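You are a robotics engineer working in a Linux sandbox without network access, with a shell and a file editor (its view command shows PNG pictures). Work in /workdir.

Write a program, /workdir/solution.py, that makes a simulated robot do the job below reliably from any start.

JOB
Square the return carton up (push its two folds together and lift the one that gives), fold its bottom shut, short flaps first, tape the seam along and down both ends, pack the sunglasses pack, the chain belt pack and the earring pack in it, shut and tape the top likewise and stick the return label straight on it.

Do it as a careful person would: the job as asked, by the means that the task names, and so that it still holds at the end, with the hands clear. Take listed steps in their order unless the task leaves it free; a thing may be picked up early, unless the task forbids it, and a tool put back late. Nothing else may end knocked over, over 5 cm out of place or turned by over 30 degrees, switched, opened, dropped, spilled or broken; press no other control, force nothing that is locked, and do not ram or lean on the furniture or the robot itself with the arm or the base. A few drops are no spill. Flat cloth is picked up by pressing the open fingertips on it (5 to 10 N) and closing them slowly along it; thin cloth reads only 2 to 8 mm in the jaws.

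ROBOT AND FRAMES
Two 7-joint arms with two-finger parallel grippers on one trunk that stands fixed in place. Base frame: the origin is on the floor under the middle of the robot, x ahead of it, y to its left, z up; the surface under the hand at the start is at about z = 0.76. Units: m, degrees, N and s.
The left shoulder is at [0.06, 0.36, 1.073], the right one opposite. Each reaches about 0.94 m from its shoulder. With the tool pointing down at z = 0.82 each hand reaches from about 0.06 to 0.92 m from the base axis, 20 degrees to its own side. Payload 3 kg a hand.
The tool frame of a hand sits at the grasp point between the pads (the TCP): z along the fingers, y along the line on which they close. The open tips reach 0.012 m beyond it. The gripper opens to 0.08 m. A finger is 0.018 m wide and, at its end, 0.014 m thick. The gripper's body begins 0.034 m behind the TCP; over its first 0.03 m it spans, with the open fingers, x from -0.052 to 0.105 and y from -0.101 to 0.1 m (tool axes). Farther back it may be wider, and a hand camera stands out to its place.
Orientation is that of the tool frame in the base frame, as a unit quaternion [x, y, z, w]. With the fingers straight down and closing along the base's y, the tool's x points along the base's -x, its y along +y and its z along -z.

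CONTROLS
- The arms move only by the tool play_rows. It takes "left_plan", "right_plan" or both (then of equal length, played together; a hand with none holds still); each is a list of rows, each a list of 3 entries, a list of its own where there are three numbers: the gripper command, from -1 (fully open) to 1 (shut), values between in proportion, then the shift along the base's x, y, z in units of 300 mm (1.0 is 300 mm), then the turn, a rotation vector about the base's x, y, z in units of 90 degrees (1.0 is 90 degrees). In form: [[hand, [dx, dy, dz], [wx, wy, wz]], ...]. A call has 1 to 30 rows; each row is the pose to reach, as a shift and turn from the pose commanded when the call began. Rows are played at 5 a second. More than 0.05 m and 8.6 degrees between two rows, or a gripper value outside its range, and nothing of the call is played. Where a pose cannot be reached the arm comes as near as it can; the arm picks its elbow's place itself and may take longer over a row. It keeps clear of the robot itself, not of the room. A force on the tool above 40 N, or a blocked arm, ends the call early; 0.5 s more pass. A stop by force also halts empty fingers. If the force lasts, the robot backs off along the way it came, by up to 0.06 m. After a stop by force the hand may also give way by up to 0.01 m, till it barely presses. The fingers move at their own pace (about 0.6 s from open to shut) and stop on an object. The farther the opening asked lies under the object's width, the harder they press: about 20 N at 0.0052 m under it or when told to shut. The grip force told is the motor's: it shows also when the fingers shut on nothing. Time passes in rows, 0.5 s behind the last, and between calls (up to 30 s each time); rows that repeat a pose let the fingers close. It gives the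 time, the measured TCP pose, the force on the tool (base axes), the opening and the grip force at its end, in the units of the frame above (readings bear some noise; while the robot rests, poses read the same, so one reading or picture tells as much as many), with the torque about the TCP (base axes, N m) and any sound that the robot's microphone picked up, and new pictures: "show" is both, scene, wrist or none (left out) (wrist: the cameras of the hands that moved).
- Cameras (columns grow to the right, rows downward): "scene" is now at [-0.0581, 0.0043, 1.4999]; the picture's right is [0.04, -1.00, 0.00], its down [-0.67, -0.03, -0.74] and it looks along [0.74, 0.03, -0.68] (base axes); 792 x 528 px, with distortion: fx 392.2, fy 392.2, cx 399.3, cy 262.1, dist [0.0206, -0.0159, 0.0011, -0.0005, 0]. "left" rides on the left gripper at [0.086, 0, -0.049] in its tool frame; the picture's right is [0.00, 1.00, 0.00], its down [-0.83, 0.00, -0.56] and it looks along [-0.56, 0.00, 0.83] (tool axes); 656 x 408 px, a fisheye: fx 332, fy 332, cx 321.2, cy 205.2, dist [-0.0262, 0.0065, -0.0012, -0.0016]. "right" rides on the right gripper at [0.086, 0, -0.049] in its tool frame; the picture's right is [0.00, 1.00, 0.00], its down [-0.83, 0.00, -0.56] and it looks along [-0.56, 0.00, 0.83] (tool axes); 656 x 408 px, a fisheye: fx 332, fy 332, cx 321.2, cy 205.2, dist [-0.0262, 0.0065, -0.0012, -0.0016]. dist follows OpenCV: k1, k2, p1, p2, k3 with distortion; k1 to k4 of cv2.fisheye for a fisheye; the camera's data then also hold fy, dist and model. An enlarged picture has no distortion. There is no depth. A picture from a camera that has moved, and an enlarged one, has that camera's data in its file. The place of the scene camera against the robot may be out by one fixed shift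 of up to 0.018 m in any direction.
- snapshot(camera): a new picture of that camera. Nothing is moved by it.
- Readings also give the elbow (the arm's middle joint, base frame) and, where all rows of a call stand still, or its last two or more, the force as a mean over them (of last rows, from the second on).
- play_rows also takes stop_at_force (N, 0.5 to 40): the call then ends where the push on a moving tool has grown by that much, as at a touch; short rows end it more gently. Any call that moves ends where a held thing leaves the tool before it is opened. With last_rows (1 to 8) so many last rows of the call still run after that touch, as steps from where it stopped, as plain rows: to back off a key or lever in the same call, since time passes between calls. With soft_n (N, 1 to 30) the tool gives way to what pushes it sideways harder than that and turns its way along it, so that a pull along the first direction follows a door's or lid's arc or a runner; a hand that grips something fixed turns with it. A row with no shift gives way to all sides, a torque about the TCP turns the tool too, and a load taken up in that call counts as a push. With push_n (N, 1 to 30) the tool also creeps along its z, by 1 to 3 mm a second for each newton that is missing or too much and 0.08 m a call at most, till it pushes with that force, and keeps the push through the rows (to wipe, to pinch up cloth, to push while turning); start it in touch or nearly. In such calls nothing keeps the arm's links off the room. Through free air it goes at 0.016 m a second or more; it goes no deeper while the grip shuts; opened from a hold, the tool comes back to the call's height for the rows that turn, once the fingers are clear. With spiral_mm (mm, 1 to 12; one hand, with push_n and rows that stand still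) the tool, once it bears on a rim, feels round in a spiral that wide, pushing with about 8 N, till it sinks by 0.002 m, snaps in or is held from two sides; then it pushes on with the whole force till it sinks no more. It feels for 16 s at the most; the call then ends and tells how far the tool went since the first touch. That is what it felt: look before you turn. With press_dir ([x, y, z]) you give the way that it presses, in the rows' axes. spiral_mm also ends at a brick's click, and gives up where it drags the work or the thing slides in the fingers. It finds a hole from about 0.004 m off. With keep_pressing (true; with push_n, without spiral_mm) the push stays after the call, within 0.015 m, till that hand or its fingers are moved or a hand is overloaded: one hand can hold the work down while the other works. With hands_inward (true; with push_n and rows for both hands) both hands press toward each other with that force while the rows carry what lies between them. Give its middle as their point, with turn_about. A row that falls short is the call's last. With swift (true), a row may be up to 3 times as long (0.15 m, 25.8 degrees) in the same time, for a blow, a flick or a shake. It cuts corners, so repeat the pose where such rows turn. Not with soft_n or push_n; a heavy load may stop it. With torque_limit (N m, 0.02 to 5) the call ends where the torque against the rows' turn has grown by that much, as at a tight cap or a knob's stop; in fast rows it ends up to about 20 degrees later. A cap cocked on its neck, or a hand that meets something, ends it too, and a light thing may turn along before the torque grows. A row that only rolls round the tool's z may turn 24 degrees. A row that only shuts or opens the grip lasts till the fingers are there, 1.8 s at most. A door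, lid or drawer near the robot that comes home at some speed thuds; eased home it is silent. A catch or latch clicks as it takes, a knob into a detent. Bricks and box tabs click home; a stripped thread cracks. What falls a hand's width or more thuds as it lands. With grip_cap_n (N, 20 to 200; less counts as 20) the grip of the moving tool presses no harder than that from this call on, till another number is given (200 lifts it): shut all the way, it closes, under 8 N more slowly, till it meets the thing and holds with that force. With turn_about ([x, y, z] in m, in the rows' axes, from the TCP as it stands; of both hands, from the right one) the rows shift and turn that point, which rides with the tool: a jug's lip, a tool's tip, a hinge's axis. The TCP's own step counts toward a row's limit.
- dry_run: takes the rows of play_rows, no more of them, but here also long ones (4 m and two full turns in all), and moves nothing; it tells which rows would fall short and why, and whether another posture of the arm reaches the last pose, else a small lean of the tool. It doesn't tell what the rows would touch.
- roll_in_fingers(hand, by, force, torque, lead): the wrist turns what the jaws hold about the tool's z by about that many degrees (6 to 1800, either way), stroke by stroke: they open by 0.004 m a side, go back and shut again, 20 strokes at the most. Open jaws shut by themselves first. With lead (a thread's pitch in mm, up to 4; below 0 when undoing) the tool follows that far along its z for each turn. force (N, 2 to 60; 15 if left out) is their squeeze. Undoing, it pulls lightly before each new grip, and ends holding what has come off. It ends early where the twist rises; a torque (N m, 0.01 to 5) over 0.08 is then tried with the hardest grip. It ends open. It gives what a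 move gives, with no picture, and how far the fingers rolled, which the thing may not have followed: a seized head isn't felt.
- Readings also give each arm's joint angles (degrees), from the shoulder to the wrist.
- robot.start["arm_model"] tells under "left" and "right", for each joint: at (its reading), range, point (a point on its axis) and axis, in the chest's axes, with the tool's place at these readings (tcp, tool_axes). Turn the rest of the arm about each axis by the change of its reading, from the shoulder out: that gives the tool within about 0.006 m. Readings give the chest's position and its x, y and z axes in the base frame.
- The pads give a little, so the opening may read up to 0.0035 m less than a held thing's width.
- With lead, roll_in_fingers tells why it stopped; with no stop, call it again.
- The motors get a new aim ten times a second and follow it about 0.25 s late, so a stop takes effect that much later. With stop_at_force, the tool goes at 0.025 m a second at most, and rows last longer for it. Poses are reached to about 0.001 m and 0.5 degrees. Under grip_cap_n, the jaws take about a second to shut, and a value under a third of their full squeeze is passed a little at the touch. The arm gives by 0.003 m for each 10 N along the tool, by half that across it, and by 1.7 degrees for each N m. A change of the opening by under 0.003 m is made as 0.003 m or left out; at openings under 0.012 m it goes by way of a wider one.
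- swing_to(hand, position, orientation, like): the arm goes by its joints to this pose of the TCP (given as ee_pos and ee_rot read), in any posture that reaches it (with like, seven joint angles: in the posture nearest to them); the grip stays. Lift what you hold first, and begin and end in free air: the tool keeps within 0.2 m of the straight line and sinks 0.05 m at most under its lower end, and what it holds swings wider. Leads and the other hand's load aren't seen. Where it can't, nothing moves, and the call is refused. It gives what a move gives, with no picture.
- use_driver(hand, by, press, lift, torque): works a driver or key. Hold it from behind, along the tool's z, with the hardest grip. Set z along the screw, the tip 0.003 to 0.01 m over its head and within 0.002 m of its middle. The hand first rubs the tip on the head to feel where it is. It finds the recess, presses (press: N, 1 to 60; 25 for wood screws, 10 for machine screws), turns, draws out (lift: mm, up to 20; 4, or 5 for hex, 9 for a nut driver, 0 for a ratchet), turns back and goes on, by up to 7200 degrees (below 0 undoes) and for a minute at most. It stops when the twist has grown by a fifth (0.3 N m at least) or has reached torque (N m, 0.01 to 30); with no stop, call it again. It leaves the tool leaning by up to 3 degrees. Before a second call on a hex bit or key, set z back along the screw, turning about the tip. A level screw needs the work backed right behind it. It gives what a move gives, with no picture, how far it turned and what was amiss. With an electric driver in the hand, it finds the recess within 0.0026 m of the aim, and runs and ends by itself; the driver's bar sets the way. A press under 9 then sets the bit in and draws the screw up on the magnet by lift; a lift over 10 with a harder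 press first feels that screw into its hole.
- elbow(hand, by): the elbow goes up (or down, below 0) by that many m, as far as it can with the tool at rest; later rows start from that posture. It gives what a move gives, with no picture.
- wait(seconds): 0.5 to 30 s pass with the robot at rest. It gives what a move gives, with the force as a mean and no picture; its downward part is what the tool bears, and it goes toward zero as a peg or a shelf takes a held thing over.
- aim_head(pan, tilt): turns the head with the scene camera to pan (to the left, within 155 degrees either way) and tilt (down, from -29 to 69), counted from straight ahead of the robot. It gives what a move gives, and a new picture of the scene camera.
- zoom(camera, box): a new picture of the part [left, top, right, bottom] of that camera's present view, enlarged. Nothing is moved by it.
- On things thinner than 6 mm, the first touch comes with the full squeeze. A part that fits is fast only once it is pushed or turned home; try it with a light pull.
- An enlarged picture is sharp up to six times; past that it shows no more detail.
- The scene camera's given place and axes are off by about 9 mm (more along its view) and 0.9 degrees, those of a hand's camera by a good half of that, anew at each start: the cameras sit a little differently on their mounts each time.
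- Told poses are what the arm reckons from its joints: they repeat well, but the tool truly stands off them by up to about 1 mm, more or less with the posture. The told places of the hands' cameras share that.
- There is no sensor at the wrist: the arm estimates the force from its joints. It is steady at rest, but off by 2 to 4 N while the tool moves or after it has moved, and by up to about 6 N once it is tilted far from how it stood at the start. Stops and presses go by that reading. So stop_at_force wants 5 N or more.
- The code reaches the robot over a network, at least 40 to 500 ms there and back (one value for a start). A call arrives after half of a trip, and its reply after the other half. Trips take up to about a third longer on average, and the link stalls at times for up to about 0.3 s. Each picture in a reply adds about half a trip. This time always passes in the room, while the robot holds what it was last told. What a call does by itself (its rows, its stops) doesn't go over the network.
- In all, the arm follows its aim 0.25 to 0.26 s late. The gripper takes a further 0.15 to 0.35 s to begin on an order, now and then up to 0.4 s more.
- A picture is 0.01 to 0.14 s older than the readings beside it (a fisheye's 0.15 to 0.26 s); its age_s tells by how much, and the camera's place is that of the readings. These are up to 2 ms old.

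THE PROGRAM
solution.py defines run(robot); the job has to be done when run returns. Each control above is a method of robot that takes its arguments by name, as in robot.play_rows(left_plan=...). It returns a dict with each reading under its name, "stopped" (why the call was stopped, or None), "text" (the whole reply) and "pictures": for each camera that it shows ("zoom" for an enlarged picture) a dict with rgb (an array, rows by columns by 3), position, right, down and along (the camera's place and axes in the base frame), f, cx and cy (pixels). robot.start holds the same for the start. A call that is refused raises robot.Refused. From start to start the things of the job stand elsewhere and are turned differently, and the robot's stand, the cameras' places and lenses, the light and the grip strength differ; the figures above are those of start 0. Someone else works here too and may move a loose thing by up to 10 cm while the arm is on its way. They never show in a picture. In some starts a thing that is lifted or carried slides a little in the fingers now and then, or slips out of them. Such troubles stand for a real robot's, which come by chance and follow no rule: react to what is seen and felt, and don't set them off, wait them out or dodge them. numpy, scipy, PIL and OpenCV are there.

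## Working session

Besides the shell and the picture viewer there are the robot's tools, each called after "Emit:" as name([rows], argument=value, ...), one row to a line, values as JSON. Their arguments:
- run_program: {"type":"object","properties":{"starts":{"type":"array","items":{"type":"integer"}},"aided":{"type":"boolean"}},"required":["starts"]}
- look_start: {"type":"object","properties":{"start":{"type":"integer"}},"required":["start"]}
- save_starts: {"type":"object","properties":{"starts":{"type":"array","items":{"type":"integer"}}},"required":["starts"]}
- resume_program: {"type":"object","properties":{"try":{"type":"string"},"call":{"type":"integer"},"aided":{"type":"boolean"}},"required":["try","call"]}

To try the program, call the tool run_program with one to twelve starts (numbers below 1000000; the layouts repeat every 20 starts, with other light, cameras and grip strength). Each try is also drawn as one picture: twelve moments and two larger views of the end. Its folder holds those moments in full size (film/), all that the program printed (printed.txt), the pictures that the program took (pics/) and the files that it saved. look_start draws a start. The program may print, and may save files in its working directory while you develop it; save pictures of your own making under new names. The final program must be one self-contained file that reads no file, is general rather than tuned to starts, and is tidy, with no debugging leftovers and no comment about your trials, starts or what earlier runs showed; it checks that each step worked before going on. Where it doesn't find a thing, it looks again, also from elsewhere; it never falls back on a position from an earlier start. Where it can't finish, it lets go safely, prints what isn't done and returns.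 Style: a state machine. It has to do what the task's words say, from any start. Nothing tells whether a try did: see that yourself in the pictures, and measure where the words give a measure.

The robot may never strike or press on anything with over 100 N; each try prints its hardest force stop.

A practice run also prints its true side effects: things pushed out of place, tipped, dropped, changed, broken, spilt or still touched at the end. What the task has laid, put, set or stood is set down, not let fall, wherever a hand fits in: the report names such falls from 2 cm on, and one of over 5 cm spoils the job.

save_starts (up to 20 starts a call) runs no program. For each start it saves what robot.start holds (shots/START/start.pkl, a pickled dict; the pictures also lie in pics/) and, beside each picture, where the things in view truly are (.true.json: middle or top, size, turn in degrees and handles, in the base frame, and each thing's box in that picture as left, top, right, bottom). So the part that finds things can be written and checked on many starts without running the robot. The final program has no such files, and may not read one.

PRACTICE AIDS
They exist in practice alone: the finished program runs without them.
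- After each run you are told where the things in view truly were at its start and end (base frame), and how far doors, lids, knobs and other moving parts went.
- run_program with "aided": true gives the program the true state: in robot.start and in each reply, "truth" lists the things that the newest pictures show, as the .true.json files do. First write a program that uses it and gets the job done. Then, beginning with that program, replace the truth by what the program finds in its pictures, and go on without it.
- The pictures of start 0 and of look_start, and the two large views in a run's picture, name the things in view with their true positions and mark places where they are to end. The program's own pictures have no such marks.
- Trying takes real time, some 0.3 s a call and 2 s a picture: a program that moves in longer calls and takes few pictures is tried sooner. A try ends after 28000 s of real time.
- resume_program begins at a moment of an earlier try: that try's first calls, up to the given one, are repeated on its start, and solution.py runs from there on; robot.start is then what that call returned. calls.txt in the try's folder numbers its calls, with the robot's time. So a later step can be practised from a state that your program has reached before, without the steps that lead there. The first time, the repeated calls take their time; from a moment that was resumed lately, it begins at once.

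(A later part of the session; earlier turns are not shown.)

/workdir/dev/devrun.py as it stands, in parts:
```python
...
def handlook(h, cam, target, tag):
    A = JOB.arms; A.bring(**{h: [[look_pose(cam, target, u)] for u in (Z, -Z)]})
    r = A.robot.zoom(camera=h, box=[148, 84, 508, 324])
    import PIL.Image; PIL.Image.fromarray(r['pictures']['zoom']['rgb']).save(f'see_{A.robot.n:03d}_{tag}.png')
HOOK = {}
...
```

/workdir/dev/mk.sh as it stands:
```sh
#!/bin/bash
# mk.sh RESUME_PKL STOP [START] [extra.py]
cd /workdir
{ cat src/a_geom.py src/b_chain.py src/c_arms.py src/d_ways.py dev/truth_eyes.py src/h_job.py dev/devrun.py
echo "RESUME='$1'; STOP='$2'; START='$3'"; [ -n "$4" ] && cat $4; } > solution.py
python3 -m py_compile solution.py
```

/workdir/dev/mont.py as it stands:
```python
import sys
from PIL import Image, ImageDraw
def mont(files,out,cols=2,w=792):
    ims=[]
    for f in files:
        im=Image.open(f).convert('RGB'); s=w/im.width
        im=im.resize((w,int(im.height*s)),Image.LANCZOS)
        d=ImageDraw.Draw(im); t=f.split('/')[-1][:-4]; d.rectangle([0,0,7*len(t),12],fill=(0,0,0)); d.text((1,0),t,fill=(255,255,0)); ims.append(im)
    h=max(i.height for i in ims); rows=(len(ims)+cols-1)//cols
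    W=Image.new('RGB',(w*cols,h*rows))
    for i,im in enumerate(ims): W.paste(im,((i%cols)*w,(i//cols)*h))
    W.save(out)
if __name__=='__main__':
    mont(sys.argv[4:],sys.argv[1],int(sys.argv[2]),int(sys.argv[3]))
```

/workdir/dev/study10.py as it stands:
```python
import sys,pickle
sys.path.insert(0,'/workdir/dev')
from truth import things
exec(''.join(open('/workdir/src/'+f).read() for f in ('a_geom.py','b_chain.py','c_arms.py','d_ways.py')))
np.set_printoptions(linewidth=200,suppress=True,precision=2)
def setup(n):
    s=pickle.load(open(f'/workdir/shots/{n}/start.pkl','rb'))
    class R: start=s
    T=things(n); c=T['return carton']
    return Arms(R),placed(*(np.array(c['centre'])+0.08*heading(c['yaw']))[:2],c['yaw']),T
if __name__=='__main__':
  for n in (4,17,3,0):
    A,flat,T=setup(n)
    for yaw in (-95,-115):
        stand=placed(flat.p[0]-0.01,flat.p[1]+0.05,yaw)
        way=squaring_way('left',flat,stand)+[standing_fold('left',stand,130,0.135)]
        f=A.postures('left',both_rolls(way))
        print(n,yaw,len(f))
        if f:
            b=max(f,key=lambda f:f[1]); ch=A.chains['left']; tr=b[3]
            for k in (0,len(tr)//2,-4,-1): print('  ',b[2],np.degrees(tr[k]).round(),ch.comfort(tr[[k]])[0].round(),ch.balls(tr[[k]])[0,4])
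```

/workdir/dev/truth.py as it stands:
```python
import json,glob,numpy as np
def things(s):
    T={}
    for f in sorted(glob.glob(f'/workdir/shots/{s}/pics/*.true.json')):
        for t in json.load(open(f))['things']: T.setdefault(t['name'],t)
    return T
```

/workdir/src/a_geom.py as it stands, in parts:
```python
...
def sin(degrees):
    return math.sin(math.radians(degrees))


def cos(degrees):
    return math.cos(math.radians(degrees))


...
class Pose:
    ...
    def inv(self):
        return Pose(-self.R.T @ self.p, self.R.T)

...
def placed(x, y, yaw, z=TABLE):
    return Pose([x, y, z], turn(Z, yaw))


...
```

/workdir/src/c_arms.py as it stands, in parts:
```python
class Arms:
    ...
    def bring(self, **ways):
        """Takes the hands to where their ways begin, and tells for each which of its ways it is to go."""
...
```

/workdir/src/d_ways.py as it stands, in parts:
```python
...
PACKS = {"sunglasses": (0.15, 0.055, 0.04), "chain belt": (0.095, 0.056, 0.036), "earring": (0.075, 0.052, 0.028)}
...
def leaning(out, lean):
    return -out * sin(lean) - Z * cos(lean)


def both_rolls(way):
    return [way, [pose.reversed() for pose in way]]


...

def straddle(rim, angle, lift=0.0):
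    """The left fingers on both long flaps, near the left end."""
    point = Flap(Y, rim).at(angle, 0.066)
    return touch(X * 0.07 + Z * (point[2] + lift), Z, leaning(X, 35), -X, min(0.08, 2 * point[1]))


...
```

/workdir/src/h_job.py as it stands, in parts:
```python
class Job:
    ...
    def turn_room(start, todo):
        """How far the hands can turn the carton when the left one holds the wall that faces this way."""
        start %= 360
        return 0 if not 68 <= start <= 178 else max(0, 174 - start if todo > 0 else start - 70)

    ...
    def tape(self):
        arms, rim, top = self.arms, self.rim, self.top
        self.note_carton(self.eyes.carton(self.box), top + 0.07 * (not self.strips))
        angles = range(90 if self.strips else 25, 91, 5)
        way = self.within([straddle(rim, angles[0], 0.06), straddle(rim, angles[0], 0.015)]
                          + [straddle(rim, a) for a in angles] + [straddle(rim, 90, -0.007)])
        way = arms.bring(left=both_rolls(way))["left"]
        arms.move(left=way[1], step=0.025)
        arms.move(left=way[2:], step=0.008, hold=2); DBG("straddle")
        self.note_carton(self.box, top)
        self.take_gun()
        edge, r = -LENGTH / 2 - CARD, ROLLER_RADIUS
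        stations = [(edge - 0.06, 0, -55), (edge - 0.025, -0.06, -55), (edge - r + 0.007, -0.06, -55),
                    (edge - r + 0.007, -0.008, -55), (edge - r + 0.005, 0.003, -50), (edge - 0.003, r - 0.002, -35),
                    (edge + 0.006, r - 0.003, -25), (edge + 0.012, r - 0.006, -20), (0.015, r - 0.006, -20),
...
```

Emit:
resume_program(try="runs/029_start4", call=55, aided=true)

```text
start 4: the program ran to its end; ended at 260 s after 54 calls; force stops 1, the hardest at 47 N; side effects: return carton back bottom is still touched; picture: runs/032_start4/film.png
truly, at the start (base frame, m): return carton middle [0.576, -0.169, 0.762], turned -93.0 degrees; sunglasses pack middle [0.717, 0.073, 0.78], turned -89.0 degrees; return carton inside top [0.531, -0.167, 0.843], turned -93.0 degrees; chain belt pack middle [0.533, 0.075, 0.778], turned 137.0 degrees; earring pack middle [0.537, 0.192, 0.774], turned -92.0 degrees; return label middle [0.673, 0.253, 0.835], turned -119.0 degrees; return carton back wall middle [0.567, -0.329, 0.771], turned to 178.0 degrees (shut 90.0, open 0.0); return carton back top flap middle [0.659, -0.334, 0.771], turned to 0.0 degrees (shut 90.0, open 0.0); return carton back bottom flap middle [0.476, -0.324, 0.771], turned to 0.0 degrees (shut 90.0, open 0.0); return carton right bottom flap middle [0.478, -0.354, 0.765], turned to -0.0 degrees (shut 90.0, open 0.0); return carton front top flap middle [0.667, -0.174, 0.762], turned to 0.0 degrees (shut 90.0, open 0.0); return carton left wall middle [0.577, -0.139, 0.768], turned to 2.0 degrees (shut 90.0, open 0.0); blue tape gun middle [0.654, -0.563, 0.789], turned 19.0 degrees; return carton front bottom flap middle [0.484, -0.164, 0.762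], turned to 0.0 degrees (shut 90.0, open 0.0); return carton left top flap middle [0.664, -0.144, 0.768], turned to 0.0 degrees (shut 90.0, open 0.0); return carton left bottom flap middle [0.49, -0.135, 0.768], turned to 0.0 degrees (shut 90.0, open 0.0)
truly, at the end (base frame, m): return carton middle [0.56, -0.259, 0.891], turned -10.0 degrees; sunglasses pack middle [0.717, 0.073, 0.78], turned -89.0 degrees; return carton inside top [0.574, -0.179, 0.936], turned -10.0 degrees; chain belt pack middle [0.533, 0.075, 0.778], turned 137.0 degrees; earring pack middle [0.537, 0.192, 0.774], turned -92.0 degrees; return label middle [0.673, 0.253, 0.835], turned -119.0 degrees; return carton back bottom flap middle [0.588, -0.132, 0.965], turned to 55.4 degrees (shut 90.0, open 0.0); return carton back wall middle [0.594, -0.099, 0.891], turned to 92.2 degrees (shut 90.0, open 0.0); return carton left bottom flap middle [0.506, -0.168, 0.939], turned to 88.8 degrees (shut 90.0, open 0.0); return carton front bottom flap middle [0.565, -0.228, 0.967], turned to 52.0 degrees (shut 90.0, open 0.0); return carton right bottom flap middle [0.647, -0.19, 0.939], turned to 88.9 degrees (shut 90.0, open 0.0); return carton left wall middle [0.467, -0.16, 0.891], turned to 87.8 degrees (shut 90.0, open 0.0); return carton front top flap middle [0.56, -0.258, 0.8], turned to 1.3 degrees (shut 90.0, open 0.0); return carton back top flap middle [0.594, -0.099, 0.8], turned to 0.1 degrees (shut 90.0, open 0.0); return carton right wall middle [0.687, -0.198, 0.891], turned to 87.8 degrees (shut 90.0, open 0.0); return carton left top flap middle [0.466, -0.16, 0.804], turned to -0.0 degrees (shut 90.0, open 0.0)
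truly, parts that move: return carton back wall turns from 90 (shut) to 0 (open) degrees: 178 at the start, 90.1 to 178 on the way, 92.2 at the end; return carton back top flap turns from 90 (shut) to 0 (open) degrees: 0 at the start, 0 to 5.1 on the way, 0.1 at the end; return carton back bottom flap turns from 90 (shut) to 0 (open) degrees: 0 at the start, 0 to 90.2 on the way, 55.4 at the end; return carton right bottom flap turns from 90 (shut) to 0 (open) degrees: -0 at the start, -0 to 90 on the way, 88.9 at the end; return carton front top flap turns from 90 (shut) to 0 (open) degrees: 0 at the start, -0.4 to 1.3 on the way, 1.3 at the end; return carton left wall turns from 90 (shut) to 0 (open) degrees: 2 at the start, 2 to 89.9 on the way, 87.8 at the end; return carton front bottom flap turns from 90 (shut) to 0 (open) degrees: 0 at the start, 0 to 90.3 on the way, 52 at the end; return carton left top flap turns from 90 (shut) to 0 (open) degrees: 0 at the start, 0 to 0 on the way, -0 at the end
== tape call 56 t=138.5 rt=2
    carton [ 0.551 -0.203  0.891] -68.0 90 off [-2. -2.] 0.0 BW=90 Bb=31 Bt=1 Fb=33 Ft=1 LW=90 Lb=85 Lt=-0 RW=90 Rb=85 Rt=-0
  straddle t=151.7 | l F[-0.5 1.2 8.8] o28.3 | r F[-0.1 -0.1 -0.5] o70.5
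    gun [0.654, -0.563, 0.789] 19.0 0
  gun t=167.6 | l F[-1.5 3.1 8.3] o27.8 | r F[-0.4 0.1 6.8] o22.0
  wall t=180.7 | l F[-2.6 5.5 8.7] o27.7 | r F[0.9 -7.5 -2.4] o22.0
      front [  3.  67. 131.] yaw 0 tilt 90 Bb=90 Fb=90 LW=89 Lb=90 Rb=90 gun off [-1.  1.  0.] yaw 114.0 vs 112
  leg t=184.7 | l F[-2.3 5.2 8.2] o27.7 | r F[0.1 -5.9 -3.6] o22.4
  corner t=189.6 | l F[-1.8 4.7 7.6] o27.6 | r F[-1.1 -1.2 4.9] o22.0
      front [  3.  67. 131.] yaw 0 tilt 90 Bb=90 Fb=90 LW=89 Lb=90 Rb=90 gun off [0. 0. 0.] yaw 116.0 vs 111
  top t=195.7 | l F[-2.1 4.9 8.1] o27.6 | r F[-0.3 -0.3 3.2] o22.0
      front [  3.  67. 131.] yaw 0 tilt 90 Bb=90 Fb=90 LW=89 Lb=90 Rb=90 gun off [ 0. -0. -1.] yaw 116.0 vs 111
  cut t=199.8 | l F[-2.7 5.0 9.1] o27.6 | r F[-3.1 0.1 -3.1] o22.0
  laid t=210.0 | l F[-2.5 4.6 7.7] o27.6 | r F[-0.7 0.5 -4.2] o22.0
  taped t=215.6 | l F[0.0 0.9 -1.5] o26.9 | r F[-0.9 0.3 0.3] o50.1
      front [  3.  67. 131.] yaw 0 tilt 90 Bb=52 Fb=52 LW=89 Lb=88 Rb=88
  clamp t=243.4 | l F[-3.2 10.4 1.5] o69.6 | r F[3.9 -8.9 2.2] o69.9
  turned t=246.9 | l F[-22.4 4.6 -3.9] o69.6 | r F[21.7 -0.8 7.9] o69.9
      front [-72.  48. 147.] yaw 63 tilt 90 Bb=51 Fb=79 LW=88 Lb=89 Rb=89
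   ! 104 play_rows left hand out of reach, approached as far as the arm can: row 4 (row 4: the arm would meet the other arm; short by 0.01 m and 0.0 degrees)
Traceback (most recent call last):
  File "solution.py", line 740, in tape
    self.turn_carton(self.box.yaw + 180, top - 0.03)
    ~~~~~~~~~~~~~~~~^^^^^^^^^^^^^^^^^^^^^^^^^^^^^^^^
  File "solution.py", line 648, in turn_carton
    arms.move(**{h: way[h][1:3] for h in SIDES}, step=0.025)
    ~~~~~~~~~^^^^^^^^^^^^^^^^^^^^^^^^^^^^^^^^^^^^^^^^^^^^^^^
  File "solution.py", line 261, in move
    raise Trouble(self.last["stopped"] or f"the {short[0]} hand fell short")
<run_path>.Trouble: stopped in row 4 (left hand): the force on the tool passed its limit at 47 N (the readings are from after the stop); the commanded pose is now the measured one
  failed t=259.7 | l F[-0.4 1.8 4.5] o69.9 | r F[-1.1 0.7 0.5] o69.9
```

```bash
cd /workdir; python3 dev/mont.py /tmp/m.png 2 700 runs/032_start4/see_*.png
```

```text
(no output)
```

View /tmp/m.png

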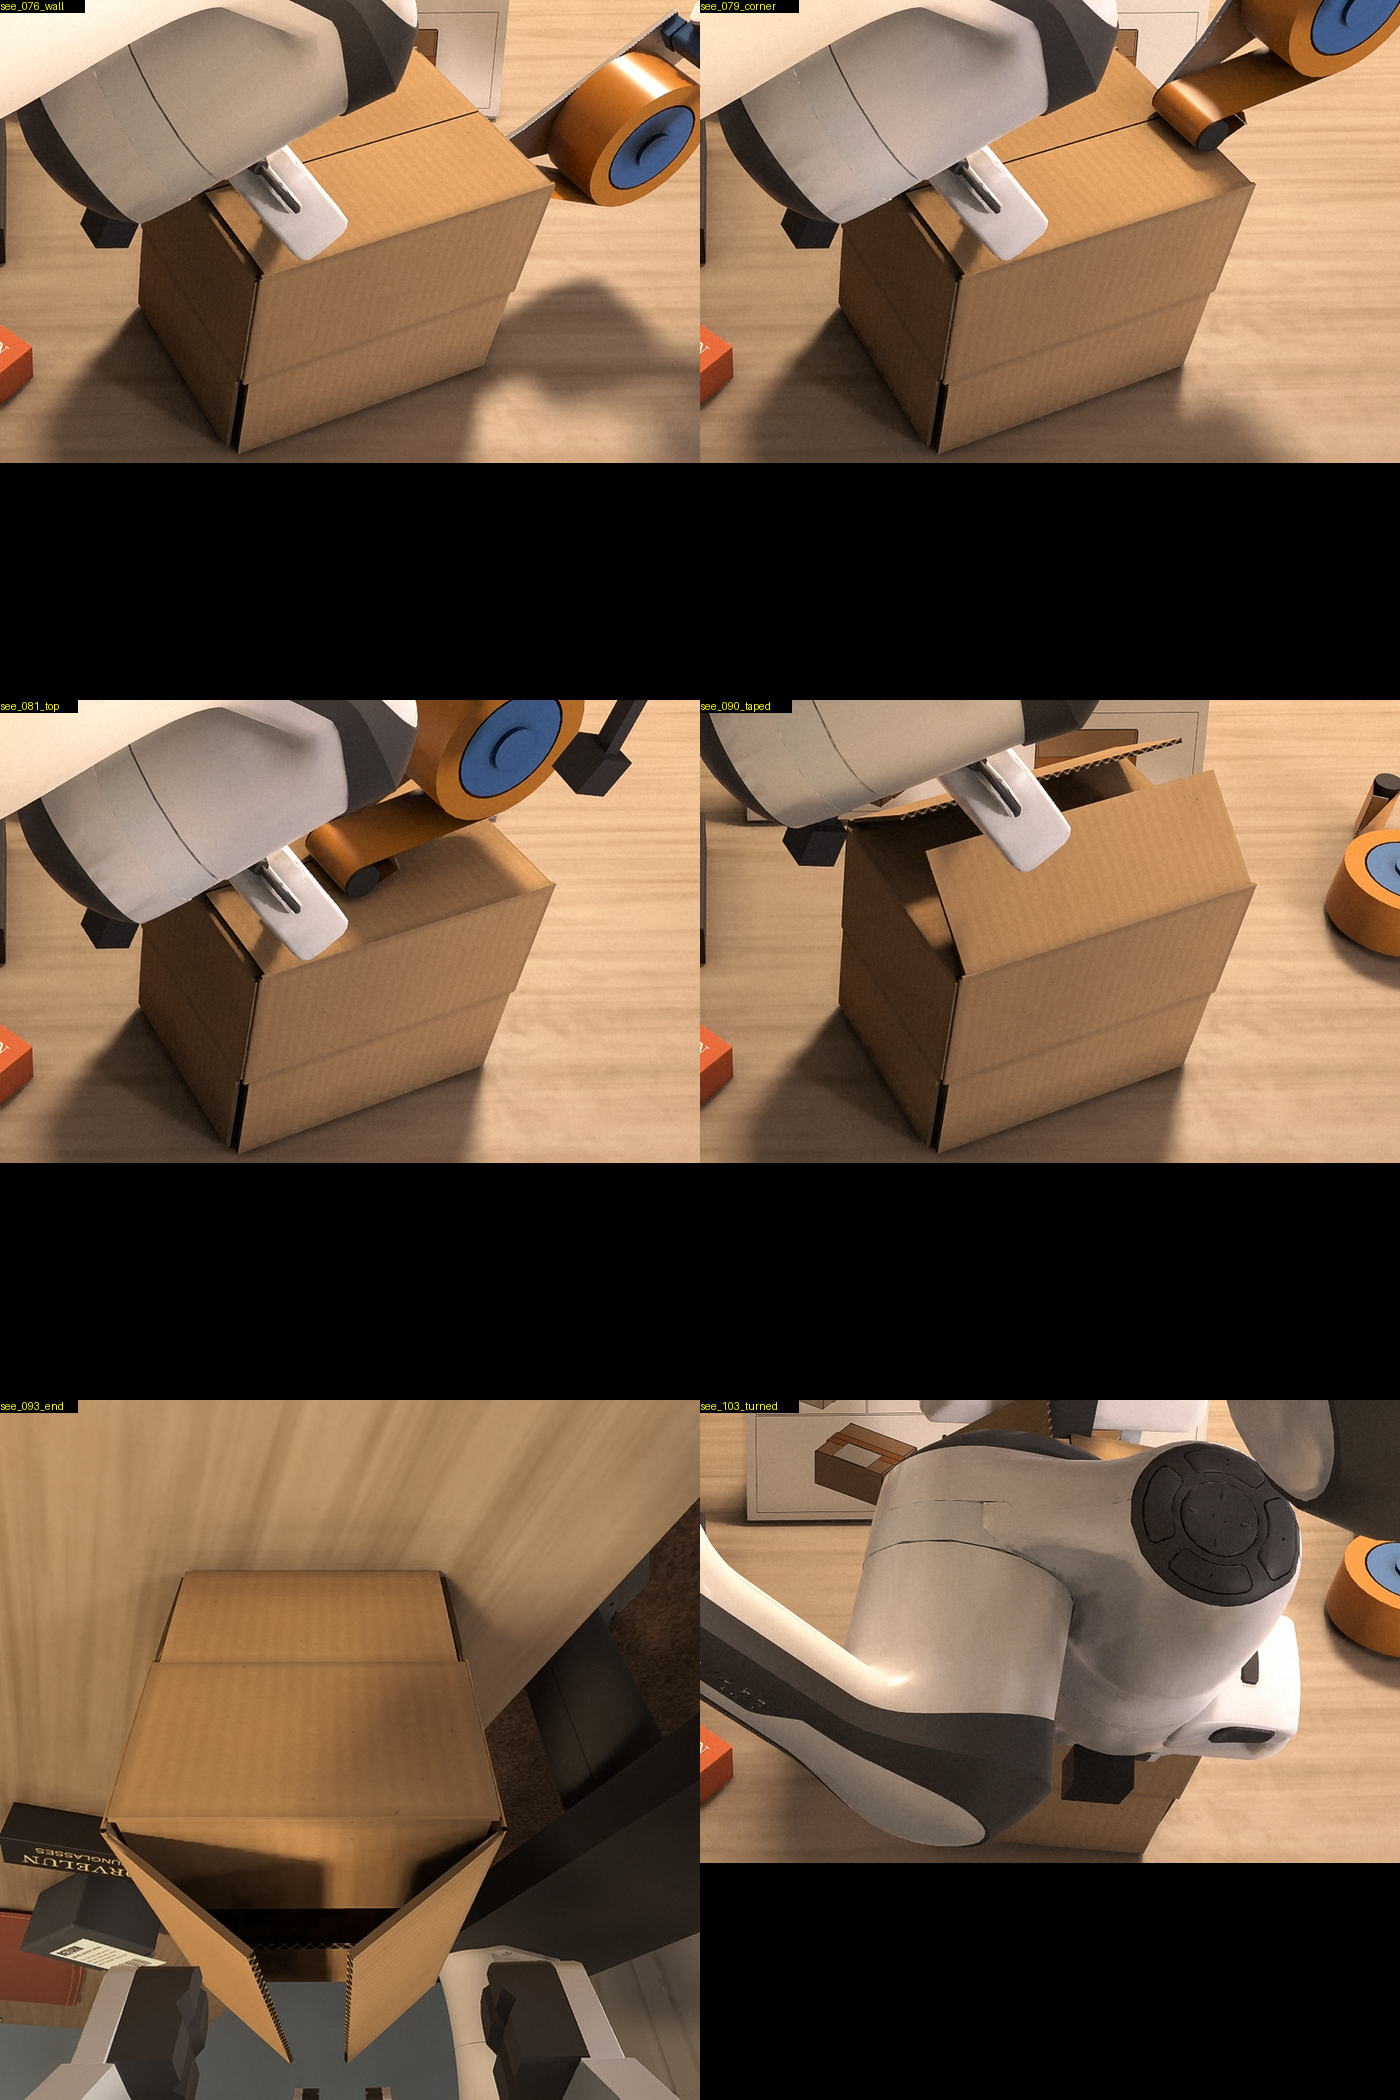

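```bash
cd /workdir; export OMP_NUM_THREADS=1
python3 - <<'E'
p='/workdir/src/d_ways.py'; s=open(p).read()
s=s.replace("def straddle(rim, angle, lift=0.0):","def straddle(rim, angle, lift=0.0, lean=52):")
s=s.replace("Z, leaning(X, 35), -X, min(0.08","Z, leaning(X, lean), -X, min(0.08")
open(p,'w').write(s)
p='/workdir/src/h_job.py'; s=open(p).read()
s=s.replace("[straddle(rim, 90, -0.007)])\n        way = arms.bring(left=both_rolls(way))[\"left\"]","[straddle(rim, 90, -0.001, 35), straddle(rim, 90, -0.007, 35)])\n        arms.bring(left=[way])")
s=s.replace("return 0 if not 68 <= start <= 178 else max(0, 174 - start if todo > 0 else start - 70)","return 0 if not 50 <= start <= 158 else max(0, 151 - start if todo > 0 else start - 57)")
open(p,'w').write(s)
E
cat > /tmp/x.py <<'E'
SEE=('straddle','top','taped','turned','flipped','down')
HOOK['taped']=lambda: handlook('right', JOB.box*[-0.3,0,0.3], JOB.box*[-0.11,0,0.15],'end')
E
dev/mk.sh /workdir/runs/029_start4/state_55.pkl spread "" /tmp/x.py
```

```text
(no output)
```

Emit:
resume_program(try="runs/029_start4", call=55, aided=true)

```text
start 4: the program ran to its end; ended at 427 s after 126 calls; force stops 0; side effects: none; picture: runs/033_start4/film.png
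truly, at the start (base frame, m): return carton middle [0.576, -0.169, 0.762], turned -93.0 degrees; sunglasses pack middle [0.717, 0.073, 0.78], turned -89.0 degrees; return carton inside top [0.531, -0.167, 0.843], turned -93.0 degrees; chain belt pack middle [0.533, 0.075, 0.778], turned 137.0 degrees; earring pack middle [0.537, 0.192, 0.774], turned -92.0 degrees; return label middle [0.673, 0.253, 0.835], turned -119.0 degrees; return carton back wall middle [0.567, -0.329, 0.771], turned to 178.0 degrees (shut 90.0, open 0.0); return carton back top flap middle [0.659, -0.334, 0.771], turned to 0.0 degrees (shut 90.0, open 0.0); return carton back bottom flap middle [0.476, -0.324, 0.771], turned to 0.0 degrees (shut 90.0, open 0.0); return carton right bottom flap middle [0.478, -0.354, 0.765], turned to -0.0 degrees (shut 90.0, open 0.0); return carton front top flap middle [0.667, -0.174, 0.762], turned to 0.0 degrees (shut 90.0, open 0.0); return carton left wall middle [0.577, -0.139, 0.768], turned to 2.0 degrees (shut 90.0, open 0.0); blue tape gun middle [0.654, -0.563, 0.789], turned 19.0 degrees; return carton front bottom flap middle [0.484, -0.164, 0.762], turned to 0.0 degrees (shut 90.0, open 0.0); return carton left top flap middle [0.664, -0.144, 0.768], turned to 0.0 degrees (shut 90.0, open 0.0); return carton left bottom flap middle [0.49, -0.135, 0.768], turned to 0.0 degrees (shut 90.0, open 0.0)
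truly, at the end (base frame, m): return carton middle [0.52, -0.2, 0.812], turned 92.0 degrees; sunglasses pack middle [0.717, 0.073, 0.78], turned -89.0 degrees; chain belt pack middle [0.532, 0.101, 0.778], turned 136.0 degrees; earring pack middle [0.537, 0.192, 0.774], turned -92.0 degrees; return label middle [0.673, 0.253, 0.835], turned -119.0 degrees; return carton right top flap middle [0.597, -0.085, 0.9], turned to 1.2 degrees (shut 90.0, open 0.0); return carton left top flap middle [0.607, -0.307, 0.9], turned to 1.2 degrees (shut 90.0, open 0.0); return carton right wall middle [0.597, -0.085, 0.812], turned to 89.9 degrees (shut 90.0, open 0.0); return carton left wall middle [0.607, -0.308, 0.812], turned to 89.9 degrees (shut 90.0, open 0.0); return carton front top flap middle [0.521, -0.2, 0.904], turned to 1.0 degrees (shut 90.0, open 0.0); return carton right bottom flap middle [0.599, -0.125, 0.766], turned to 89.9 degrees (shut 90.0, open 0.0); return carton left bottom flap middle [0.605, -0.267, 0.766], turned to 89.9 degrees (shut 90.0, open 0.0); return carton back top flap middle [0.684, -0.193, 0.904], turned to 0.0 degrees (shut 90.0, open 0.0); return carton back wall middle [0.684, -0.193, 0.812], turned to 90.1 degrees (shut 90.0, open 0.0); blue tape gun middle [0.658, -0.563, 0.789], turned 19.0 degrees; return carton front bottom flap middle [0.561, -0.198, 0.762], turned to 90.1 degrees (shut 90.0, open 0.0)
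truly, parts that move: return carton back wall turns from 90 (shut) to 0 (open) degrees: 178 at the start, 90.1 to 178 on the way, 90.1 at the end; return carton back top flap turns from 90 (shut) to 0 (open) degrees: 0 at the start, -0.1 to 0.9 on the way, 0 at the end; return carton back bottom flap turns from 90 (shut) to 0 (open) degrees: 0 at the start, 0 to 90.3 on the way, 90.2 at the end; return carton right bottom flap turns from 90 (shut) to 0 (open) degrees: -0 at the start, -0 to 90 on the way, 89.9 at the end; return carton front top flap turns from 90 (shut) to 0 (open) degrees: 0 at the start, 0 to 1.8 on the way, 1 at the end; return carton left wall turns from 90 (shut) to 0 (open) degrees: 2 at the start, 2 to 89.9 on the way, 89.9 at the end; return carton front bottom flap turns from 90 (shut) to 0 (open) degrees: 0 at the start, 0 to 90.3 on the way, 90.1 at the end; return carton left top flap turns from 90 (shut) to 0 (open) degrees: 0 at the start, 0 to 1.2 on the way, 1.2 at the end
0.2 | r F[4.9 -2.8 -0.8] o69.9
      front [-44.  54. 131.] yaw 39 tilt 90 Bb=90 Fb=90 LW=90 Lb=90 Rb=90
  clamp t=261.5 | l F[3.7 4.5 -1.3] o70.2 | r F[-3.3 -2.4 2.1] o69.9
  turned t=265.7 | l F[-3.2 2.2 -0.1] o70.2 | r F[4.2 -2.0 0.8] o69.9
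      front [-83.  -3. 131.] yaw -90 tilt 90 Bb=90 Fb=90 LW=90 Lb=90 Rb=90
  clamp t=280.1 | l F[0.4 5.9 -0.4] o70.2 | r F[-4.0 -3.8 1.8] o69.9
  turned t=283.7 | l F[-3.1 7.4 -1.2] o70.2 | r F[-0.7 -4.6 -0.1] o69.9
      front [ 72. -59. 131.] yaw 51 tilt 90 Bb=90 Fb=90 LW=90 Lb=90 Rb=90
== tape call 119 t=286.3 rt=225
    carton [ 0.561 -0.198  0.891] 112.0 90 off [10.  4.] 0.0 BW=90 Bb=90 Bt=1 Fb=90 Ft=1 LW=90 Lb=90 Lt=-0 RW=90 Rb=90 Rt=-0
  straddle t=304.0 | l F[0.6 0.8 8.4] o27.7 | r F[0.6 0.5 1.1] o69.9
      front [ -0. -82. 131.] yaw 0 tilt 90 Bb=90 Fb=90 LW=90 Lb=90 Rb=90
    gun [0.654, -0.563, 0.789] 19.0 0
  gun t=319.5 | l F[0.4 0.0 8.2] o27.7 | r F[-2.5 0.5 3.3] o21.8
  wall t=335.1 | l F[-2.5 7.3 9.9] o27.7 | r F[2.3 -8.2 -2.6] o22.1
  leg t=338.2 | l F[-2.1 6.9 9.6] o27.7 | r F[0.6 -5.3 -3.2] o22.6 rip, rip
  corner t=343.1 | l F[-1.2 5.7 9.1] o27.7 | r F[-2.0 -1.6 5.2] o22.1 rip
  top t=348.3 | l F[-1.4 6.0 9.6] o27.7 | r F[-0.1 -2.4 4.7] o22.1 rip, rip, rip, rip
      front [  2. -82. 131.] yaw 0 tilt 90 Bb=90 Fb=90 Lb=90 Rb=90 gun off [ 2. -1. -1.] yaw 115.0 vs 111
  cut t=352.3 | l F[-2.1 6.1 10.0] o27.7 | r F[-0.9 0.6 -3.2] o22.0 snap
  laid t=362.6 | l F[-1.5 5.6 10.3] o27.8 | r F[-0.7 1.7 -2.9] o22.0
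  taped t=368.4 | l F[1.0 0.6 -1.3] o27.9 | r F[-1.6 0.7 0.4] o50.1
      front [  2. -82. 131.] yaw 0 tilt 90 Bb=90 Fb=90 LW=90 Lb=90 Rb=90
== flip call 160 t=378.0 rt=363
    carton [ 0.561 -0.196  0.891] 112.0 90 off [0. 2.] 0.0 BW=90 Bb=90 Bt=0 Fb=90 Ft=2 LW=90 Lb=90 Lt=-0 RW=90 Rb=90 Rt=-0
  clamp t=391.5 | l F[-1.4 6.3 1.1] o69.9 | r F[1.2 -5.3 -0.5] o69.9
  turned t=395.0 | l F[-0.3 6.3 -0.7] o69.9 | r F[-1.2 -4.3 0.5] o69.9
      front [-23. -58. 131.] yaw -22 tilt 90 Bb=90 Fb=90 LW=90 Lb=90 Rb=90
  clamp t=409.8 | l F[-0.6 8.0 1.0] o0.0 | r F[-1.4 -7.4 -0.6] o70.1
  flipped t=419.9 | l F[-1.3 6.7 0.9] o0.0 | r F[-1.3 -5.7 2.0] o69.9
      front [-4. 41. 52.] yaw 3 tilt 90 Bb=90 Fb=90 LW=90 Lb=90 Rb=90
  down t=422.7 | l F[1.5 4.6 7.7] o0.0 | r F[-1.7 -5.2 1.7] o69.9
      front [-4. 41. 52.] yaw 2 tilt 90 Bb=90 Fb=90 LW=90 Lb=90 Rb=90
    carton [ 0.602 -0.197  0.812] 92.0 90 off [41. -1.] 2.0 BW=90 Bb=90 Bt=0 Fb=90 Ft=1 LW=90 Lb=90 Lt=1 RW=90 Rb=90 Rt=1
== spread call 181 t=426.0 rt=425
```

```bash
cd /workdir; head -22 runs/033_start4/printed.txt; python3 dev/mont.py /tmp/m.png 3 530 runs/033_start4/see_*{top,taped,end,flipped,down}.png
```

```text
== tape call 56 t=138.5 rt=3
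    carton [ 0.551 -0.203  0.891] -68.0 90 off [-2. -2.] 0.0 BW=90 Bb=31 Bt=1 Fb=33 Ft=1 LW=90 Lb=85 Lt=-0 RW=90 Rb=85 Rt=-0
  straddle t=153.9 | l F[0.6 0.1 9.0] o28.1 | r F[-0.5 0.9 -0.5] o70.5
      front [  0.  82. 131.] yaw 0 tilt 90 Bb=90 Fb=90 LW=90 Lb=90 Rb=90
    gun [0.654, -0.563, 0.789] 19.0 0
  gun t=170.7 | l F[1.3 0.1 9.0] o28.2 | r F[-1.7 1.4 5.2] o22.0
  wall t=183.8 | l F[-0.6 3.7 9.6] o28.2 | r F[0.7 -7.5 -1.7] o22.0
  leg t=186.9 | l F[-0.3 3.6 9.7] o28.2 | r F[-0.2 -4.5 -2.8] o22.4 rip, rip
  corner t=192.1 | l F[-0.2 3.5 9.3] o28.2 | r F[-1.8 -1.5 5.5] o22.0 rip
  top t=197.2 | l F[0.0 3.1 9.0] o28.2 | r F[-1.5 -1.2 5.4] o22.1 rip, rip, rip
      front [  1.  81. 131.] yaw 0 tilt 90 Bb=90 Fb=90 LW=90 Lb=90 Rb=90 gun off [ 0. -0. -1.] yaw 115.0 vs 112
  cut t=201.3 | l F[-0.6 4.2 9.7] o28.2 | r F[-2.1 0.0 -3.9] o22.0 snap
  laid t=211.5 | l F[-0.3 3.3 9.1] o28.2 | r F[-1.5 1.2 -2.8] o22.0
  taped t=217.1 | l F[0.8 1.0 -0.1] o28.9 | r F[-1.1 0.6 -0.4] o50.1
      front [  1.  82. 131.] yaw 0 tilt 90 Bb=90 Fb=90 LW=90 Lb=90 Rb=90
  clamp t=243.1 | l F[-2.4 7.0 0.2] o70.2 | r F[2.5 -4.6 0.6] o69.9
  turned t=246.6 | l F[-6.4 4.1 -0.9] o70.2 | r F[4.9 -2.8 -0.8] o69.9
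      front [-44.  54. 131.] yaw 39 tilt 90 Bb=90 Fb=90 LW=90 Lb=90 Rb=90
  clamp t=261.5 | l F[3.7 4.5 -1.3] o70.2 | r F[-3.3 -2.4 2.1] o69.9
  turned t=265.7 | l F[-3.2 2.2 -0.1] o70.2 | r F[4.2 -2.0 0.8] o69.9
      front [-83.  -3. 131.] yaw -90 tilt 90 Bb=90 Fb=90 LW=90 Lb=90 Rb=90
  clamp t=280.1 | l F[0.4 5.9 -0.4] o70.2 | r F[-4.0 -3.8 1.8] o69.9
```

View /tmp/m.png

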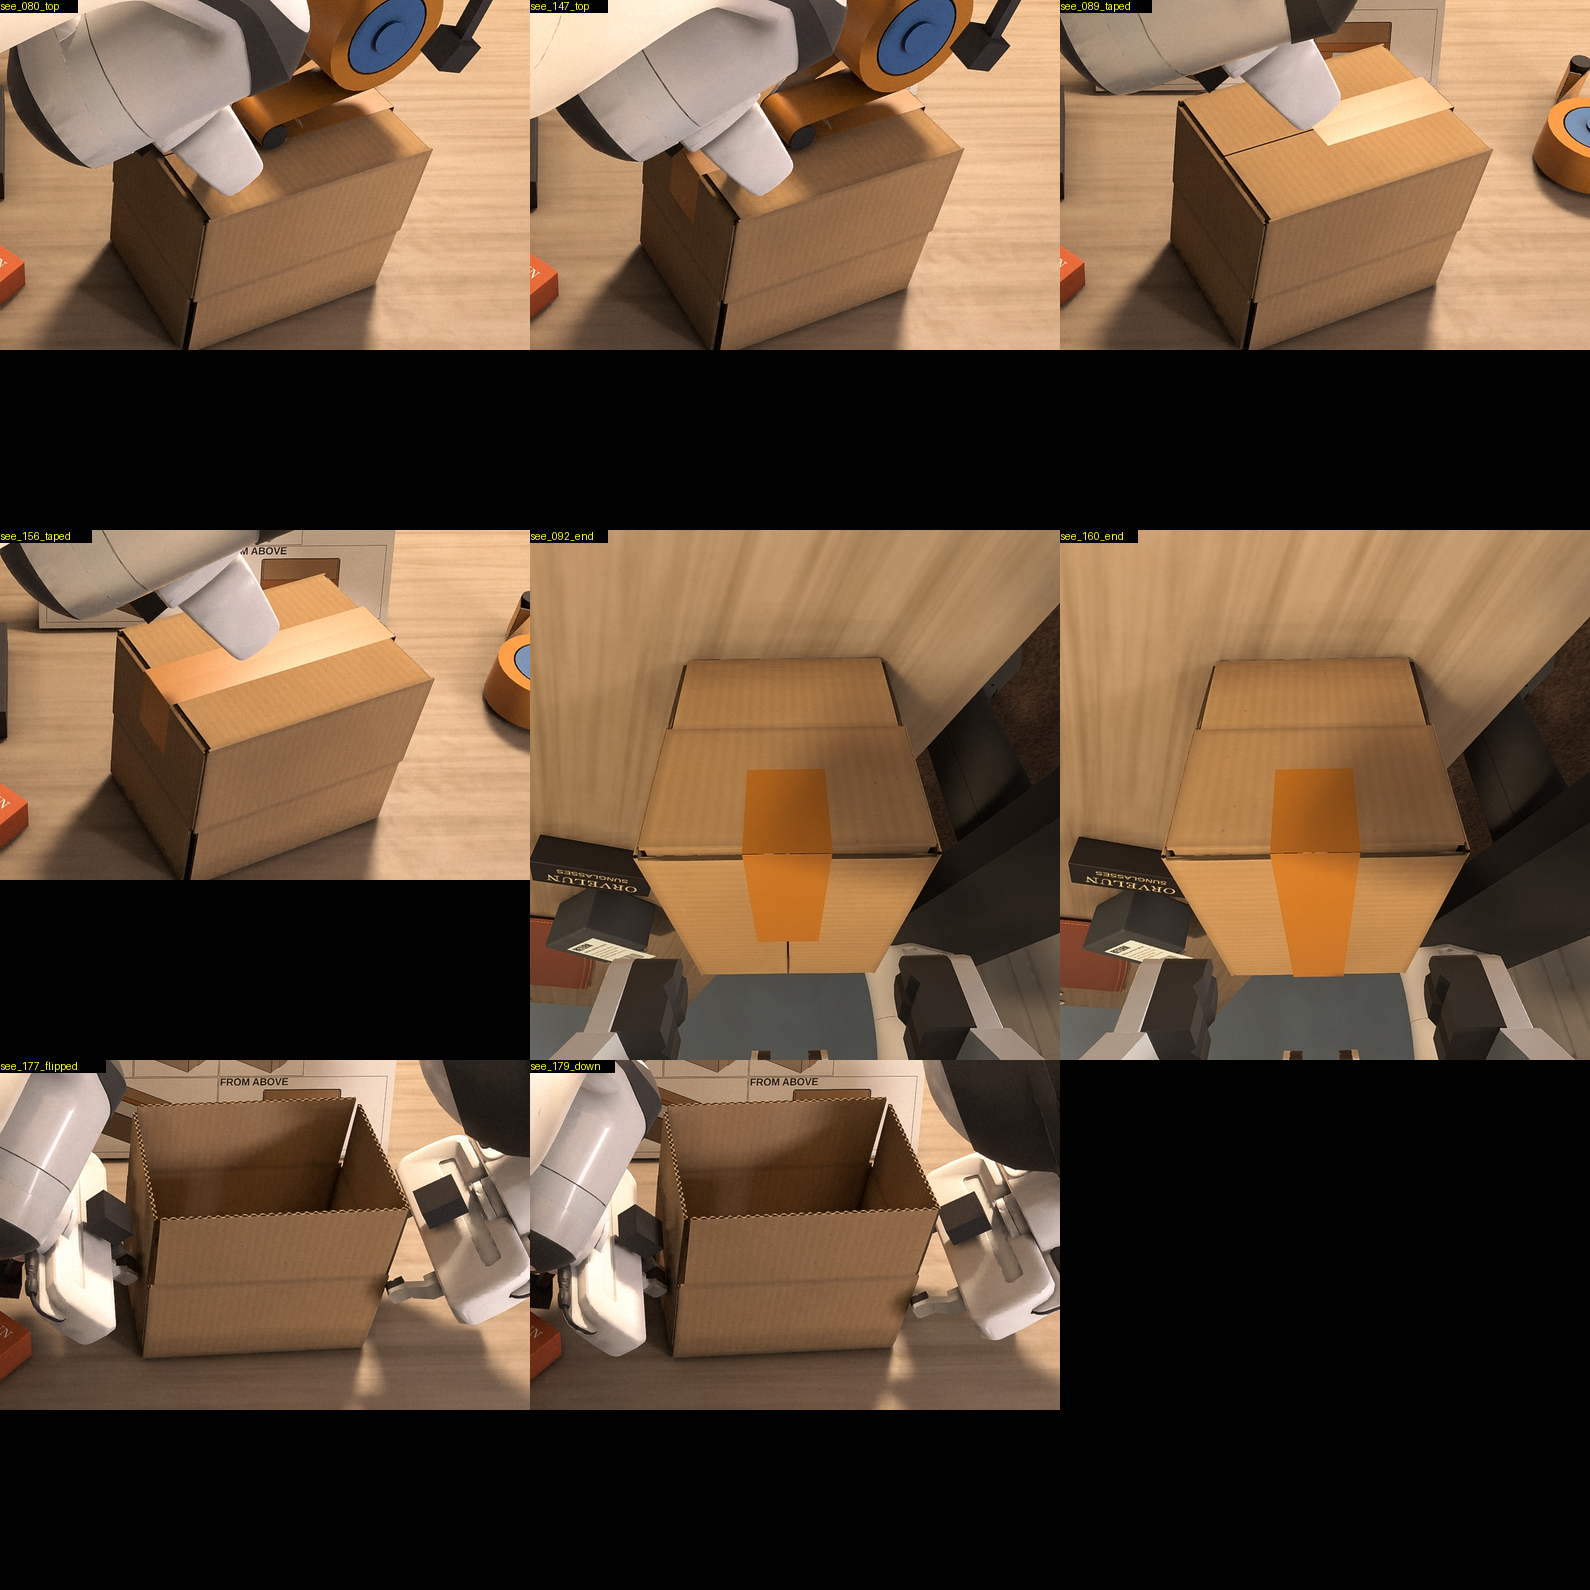

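```bash
cd /workdir; export OMP_NUM_THREADS=1
python3 - <<'E'
exec(open('/workdir/dev/study10.py').read().split("if __name__")[0])
for n in range(20):
    A,flat,T=setup(n); o=f'{n:2d} '
    for name,t in T.items():
        if name.endswith('pack'):
            size=PACKS[name[:-5]]; P=placed(*t['centre'][:2],t['yaw']+90)
            u,v=np.meshgrid(np.linspace(-.5,.5,31)*size[0],np.linspace(-.5,.5,15)*size[1])
            pts=flat.inv()*(P*np.c_[u.ravel(),v.ravel(),0*u.ravel()])
            m=np.abs(pts[:,1])<0.025
            o+=f"{name[:5]} gap {(-pts[m,0].max()-0.19)*1000:.0f} " if m.any() else ''
    g=T.get('blue tape gun')
    if g:
        G=flat.inv()*placed(*g['centre'][:2],g['yaw']); a=np.radians(np.arange(0,360,5))
        pts=G*np.r_[np.c_[0.031+0.053*np.cos(a),0.008+0.053*np.sin(a),0*a],np.c_[np.linspace(-.153,0,30),np.full(30,-0.007),np.zeros(30)]]
        m=np.abs(pts[:,1])<0.025
        o+=f"| gun gap {(pts[m,0].min()-0.19)*1000:.0f} " if m.any() else '| gun none'
    print(o)
print(T['sunglasses pack'],T['chain belt pack'],T['earring pack'],T['return label'],T['label feeder'])
E
```

```text
 0 sungl gap 54 
 1 sungl gap 41 
 2 sungl gap 112 | gun gap 151 
 3 
 4 chain gap 126 earri gap 223 | gun gap 157 
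 5 chain gap 96 | gun gap 66 
 6 chain gap 171 
 7 chain gap 112 earri gap 265 
 8 chain gap 62 earri gap 193 | gun gap 121 
 9 chain gap 48 | gun gap 87 
10 
11 | gun gap 119 
12 chain gap 62 | gun gap 105 
13 sungl gap 110 | gun gap 77 
14 earri gap 180 
15 sungl gap 103 
16 chain gap 99 earri gap 229 
17 sungl gap 55 
18 sungl gap 70 earri gap 237 
19 chain gap 87 
{'name': 'sunglasses pack', 'centre': [0.727, -0.001, 0.78], 'size': [0.055, 0.15, 0.04], 'yaw': -84.0, 'tilt': 0, 'foot_top_z': [0.76, 0.8], 'box': [151, 67, 250, 212]} {'name': 'chain belt pack', 'centre': [0.558, -0.011, 0.778], 'size': [0.056, 0.095, 0.036], 'yaw': -91.0, 'tilt': 0, 'foot_top_z': [0.76, 0.796], 'box': [118, -68, 230, 48]} {'name': 'earring pack', 'centre': [0.548, 0.161, 0.774], 'size': [0.052, 0.075, 0.028], 'yaw': -119.0, 'tilt': 0, 'foot_top_z': [0.76, 0.788], 'box': [315, -78, 416, 17]} {'name': 'return label', 'centre': [0.702, 0.153, 0.835], 'size': [0.076, 0.114, 0.0], 'yaw': -89.0, 'tilt': 0, 'foot_top_z': [0.834, 0.836], 'box': [305, 74, 404, 195]} {'name': 'label feeder', 'centre': [0.728, 0.153, 0.797], 'size': [0.12, 0.118, 0.075], 'yaw': -89.0, 'tilt': 0, 'foot_top_z': [0.76, 0.835], 'box': [281, 91, 423, 217]}
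```

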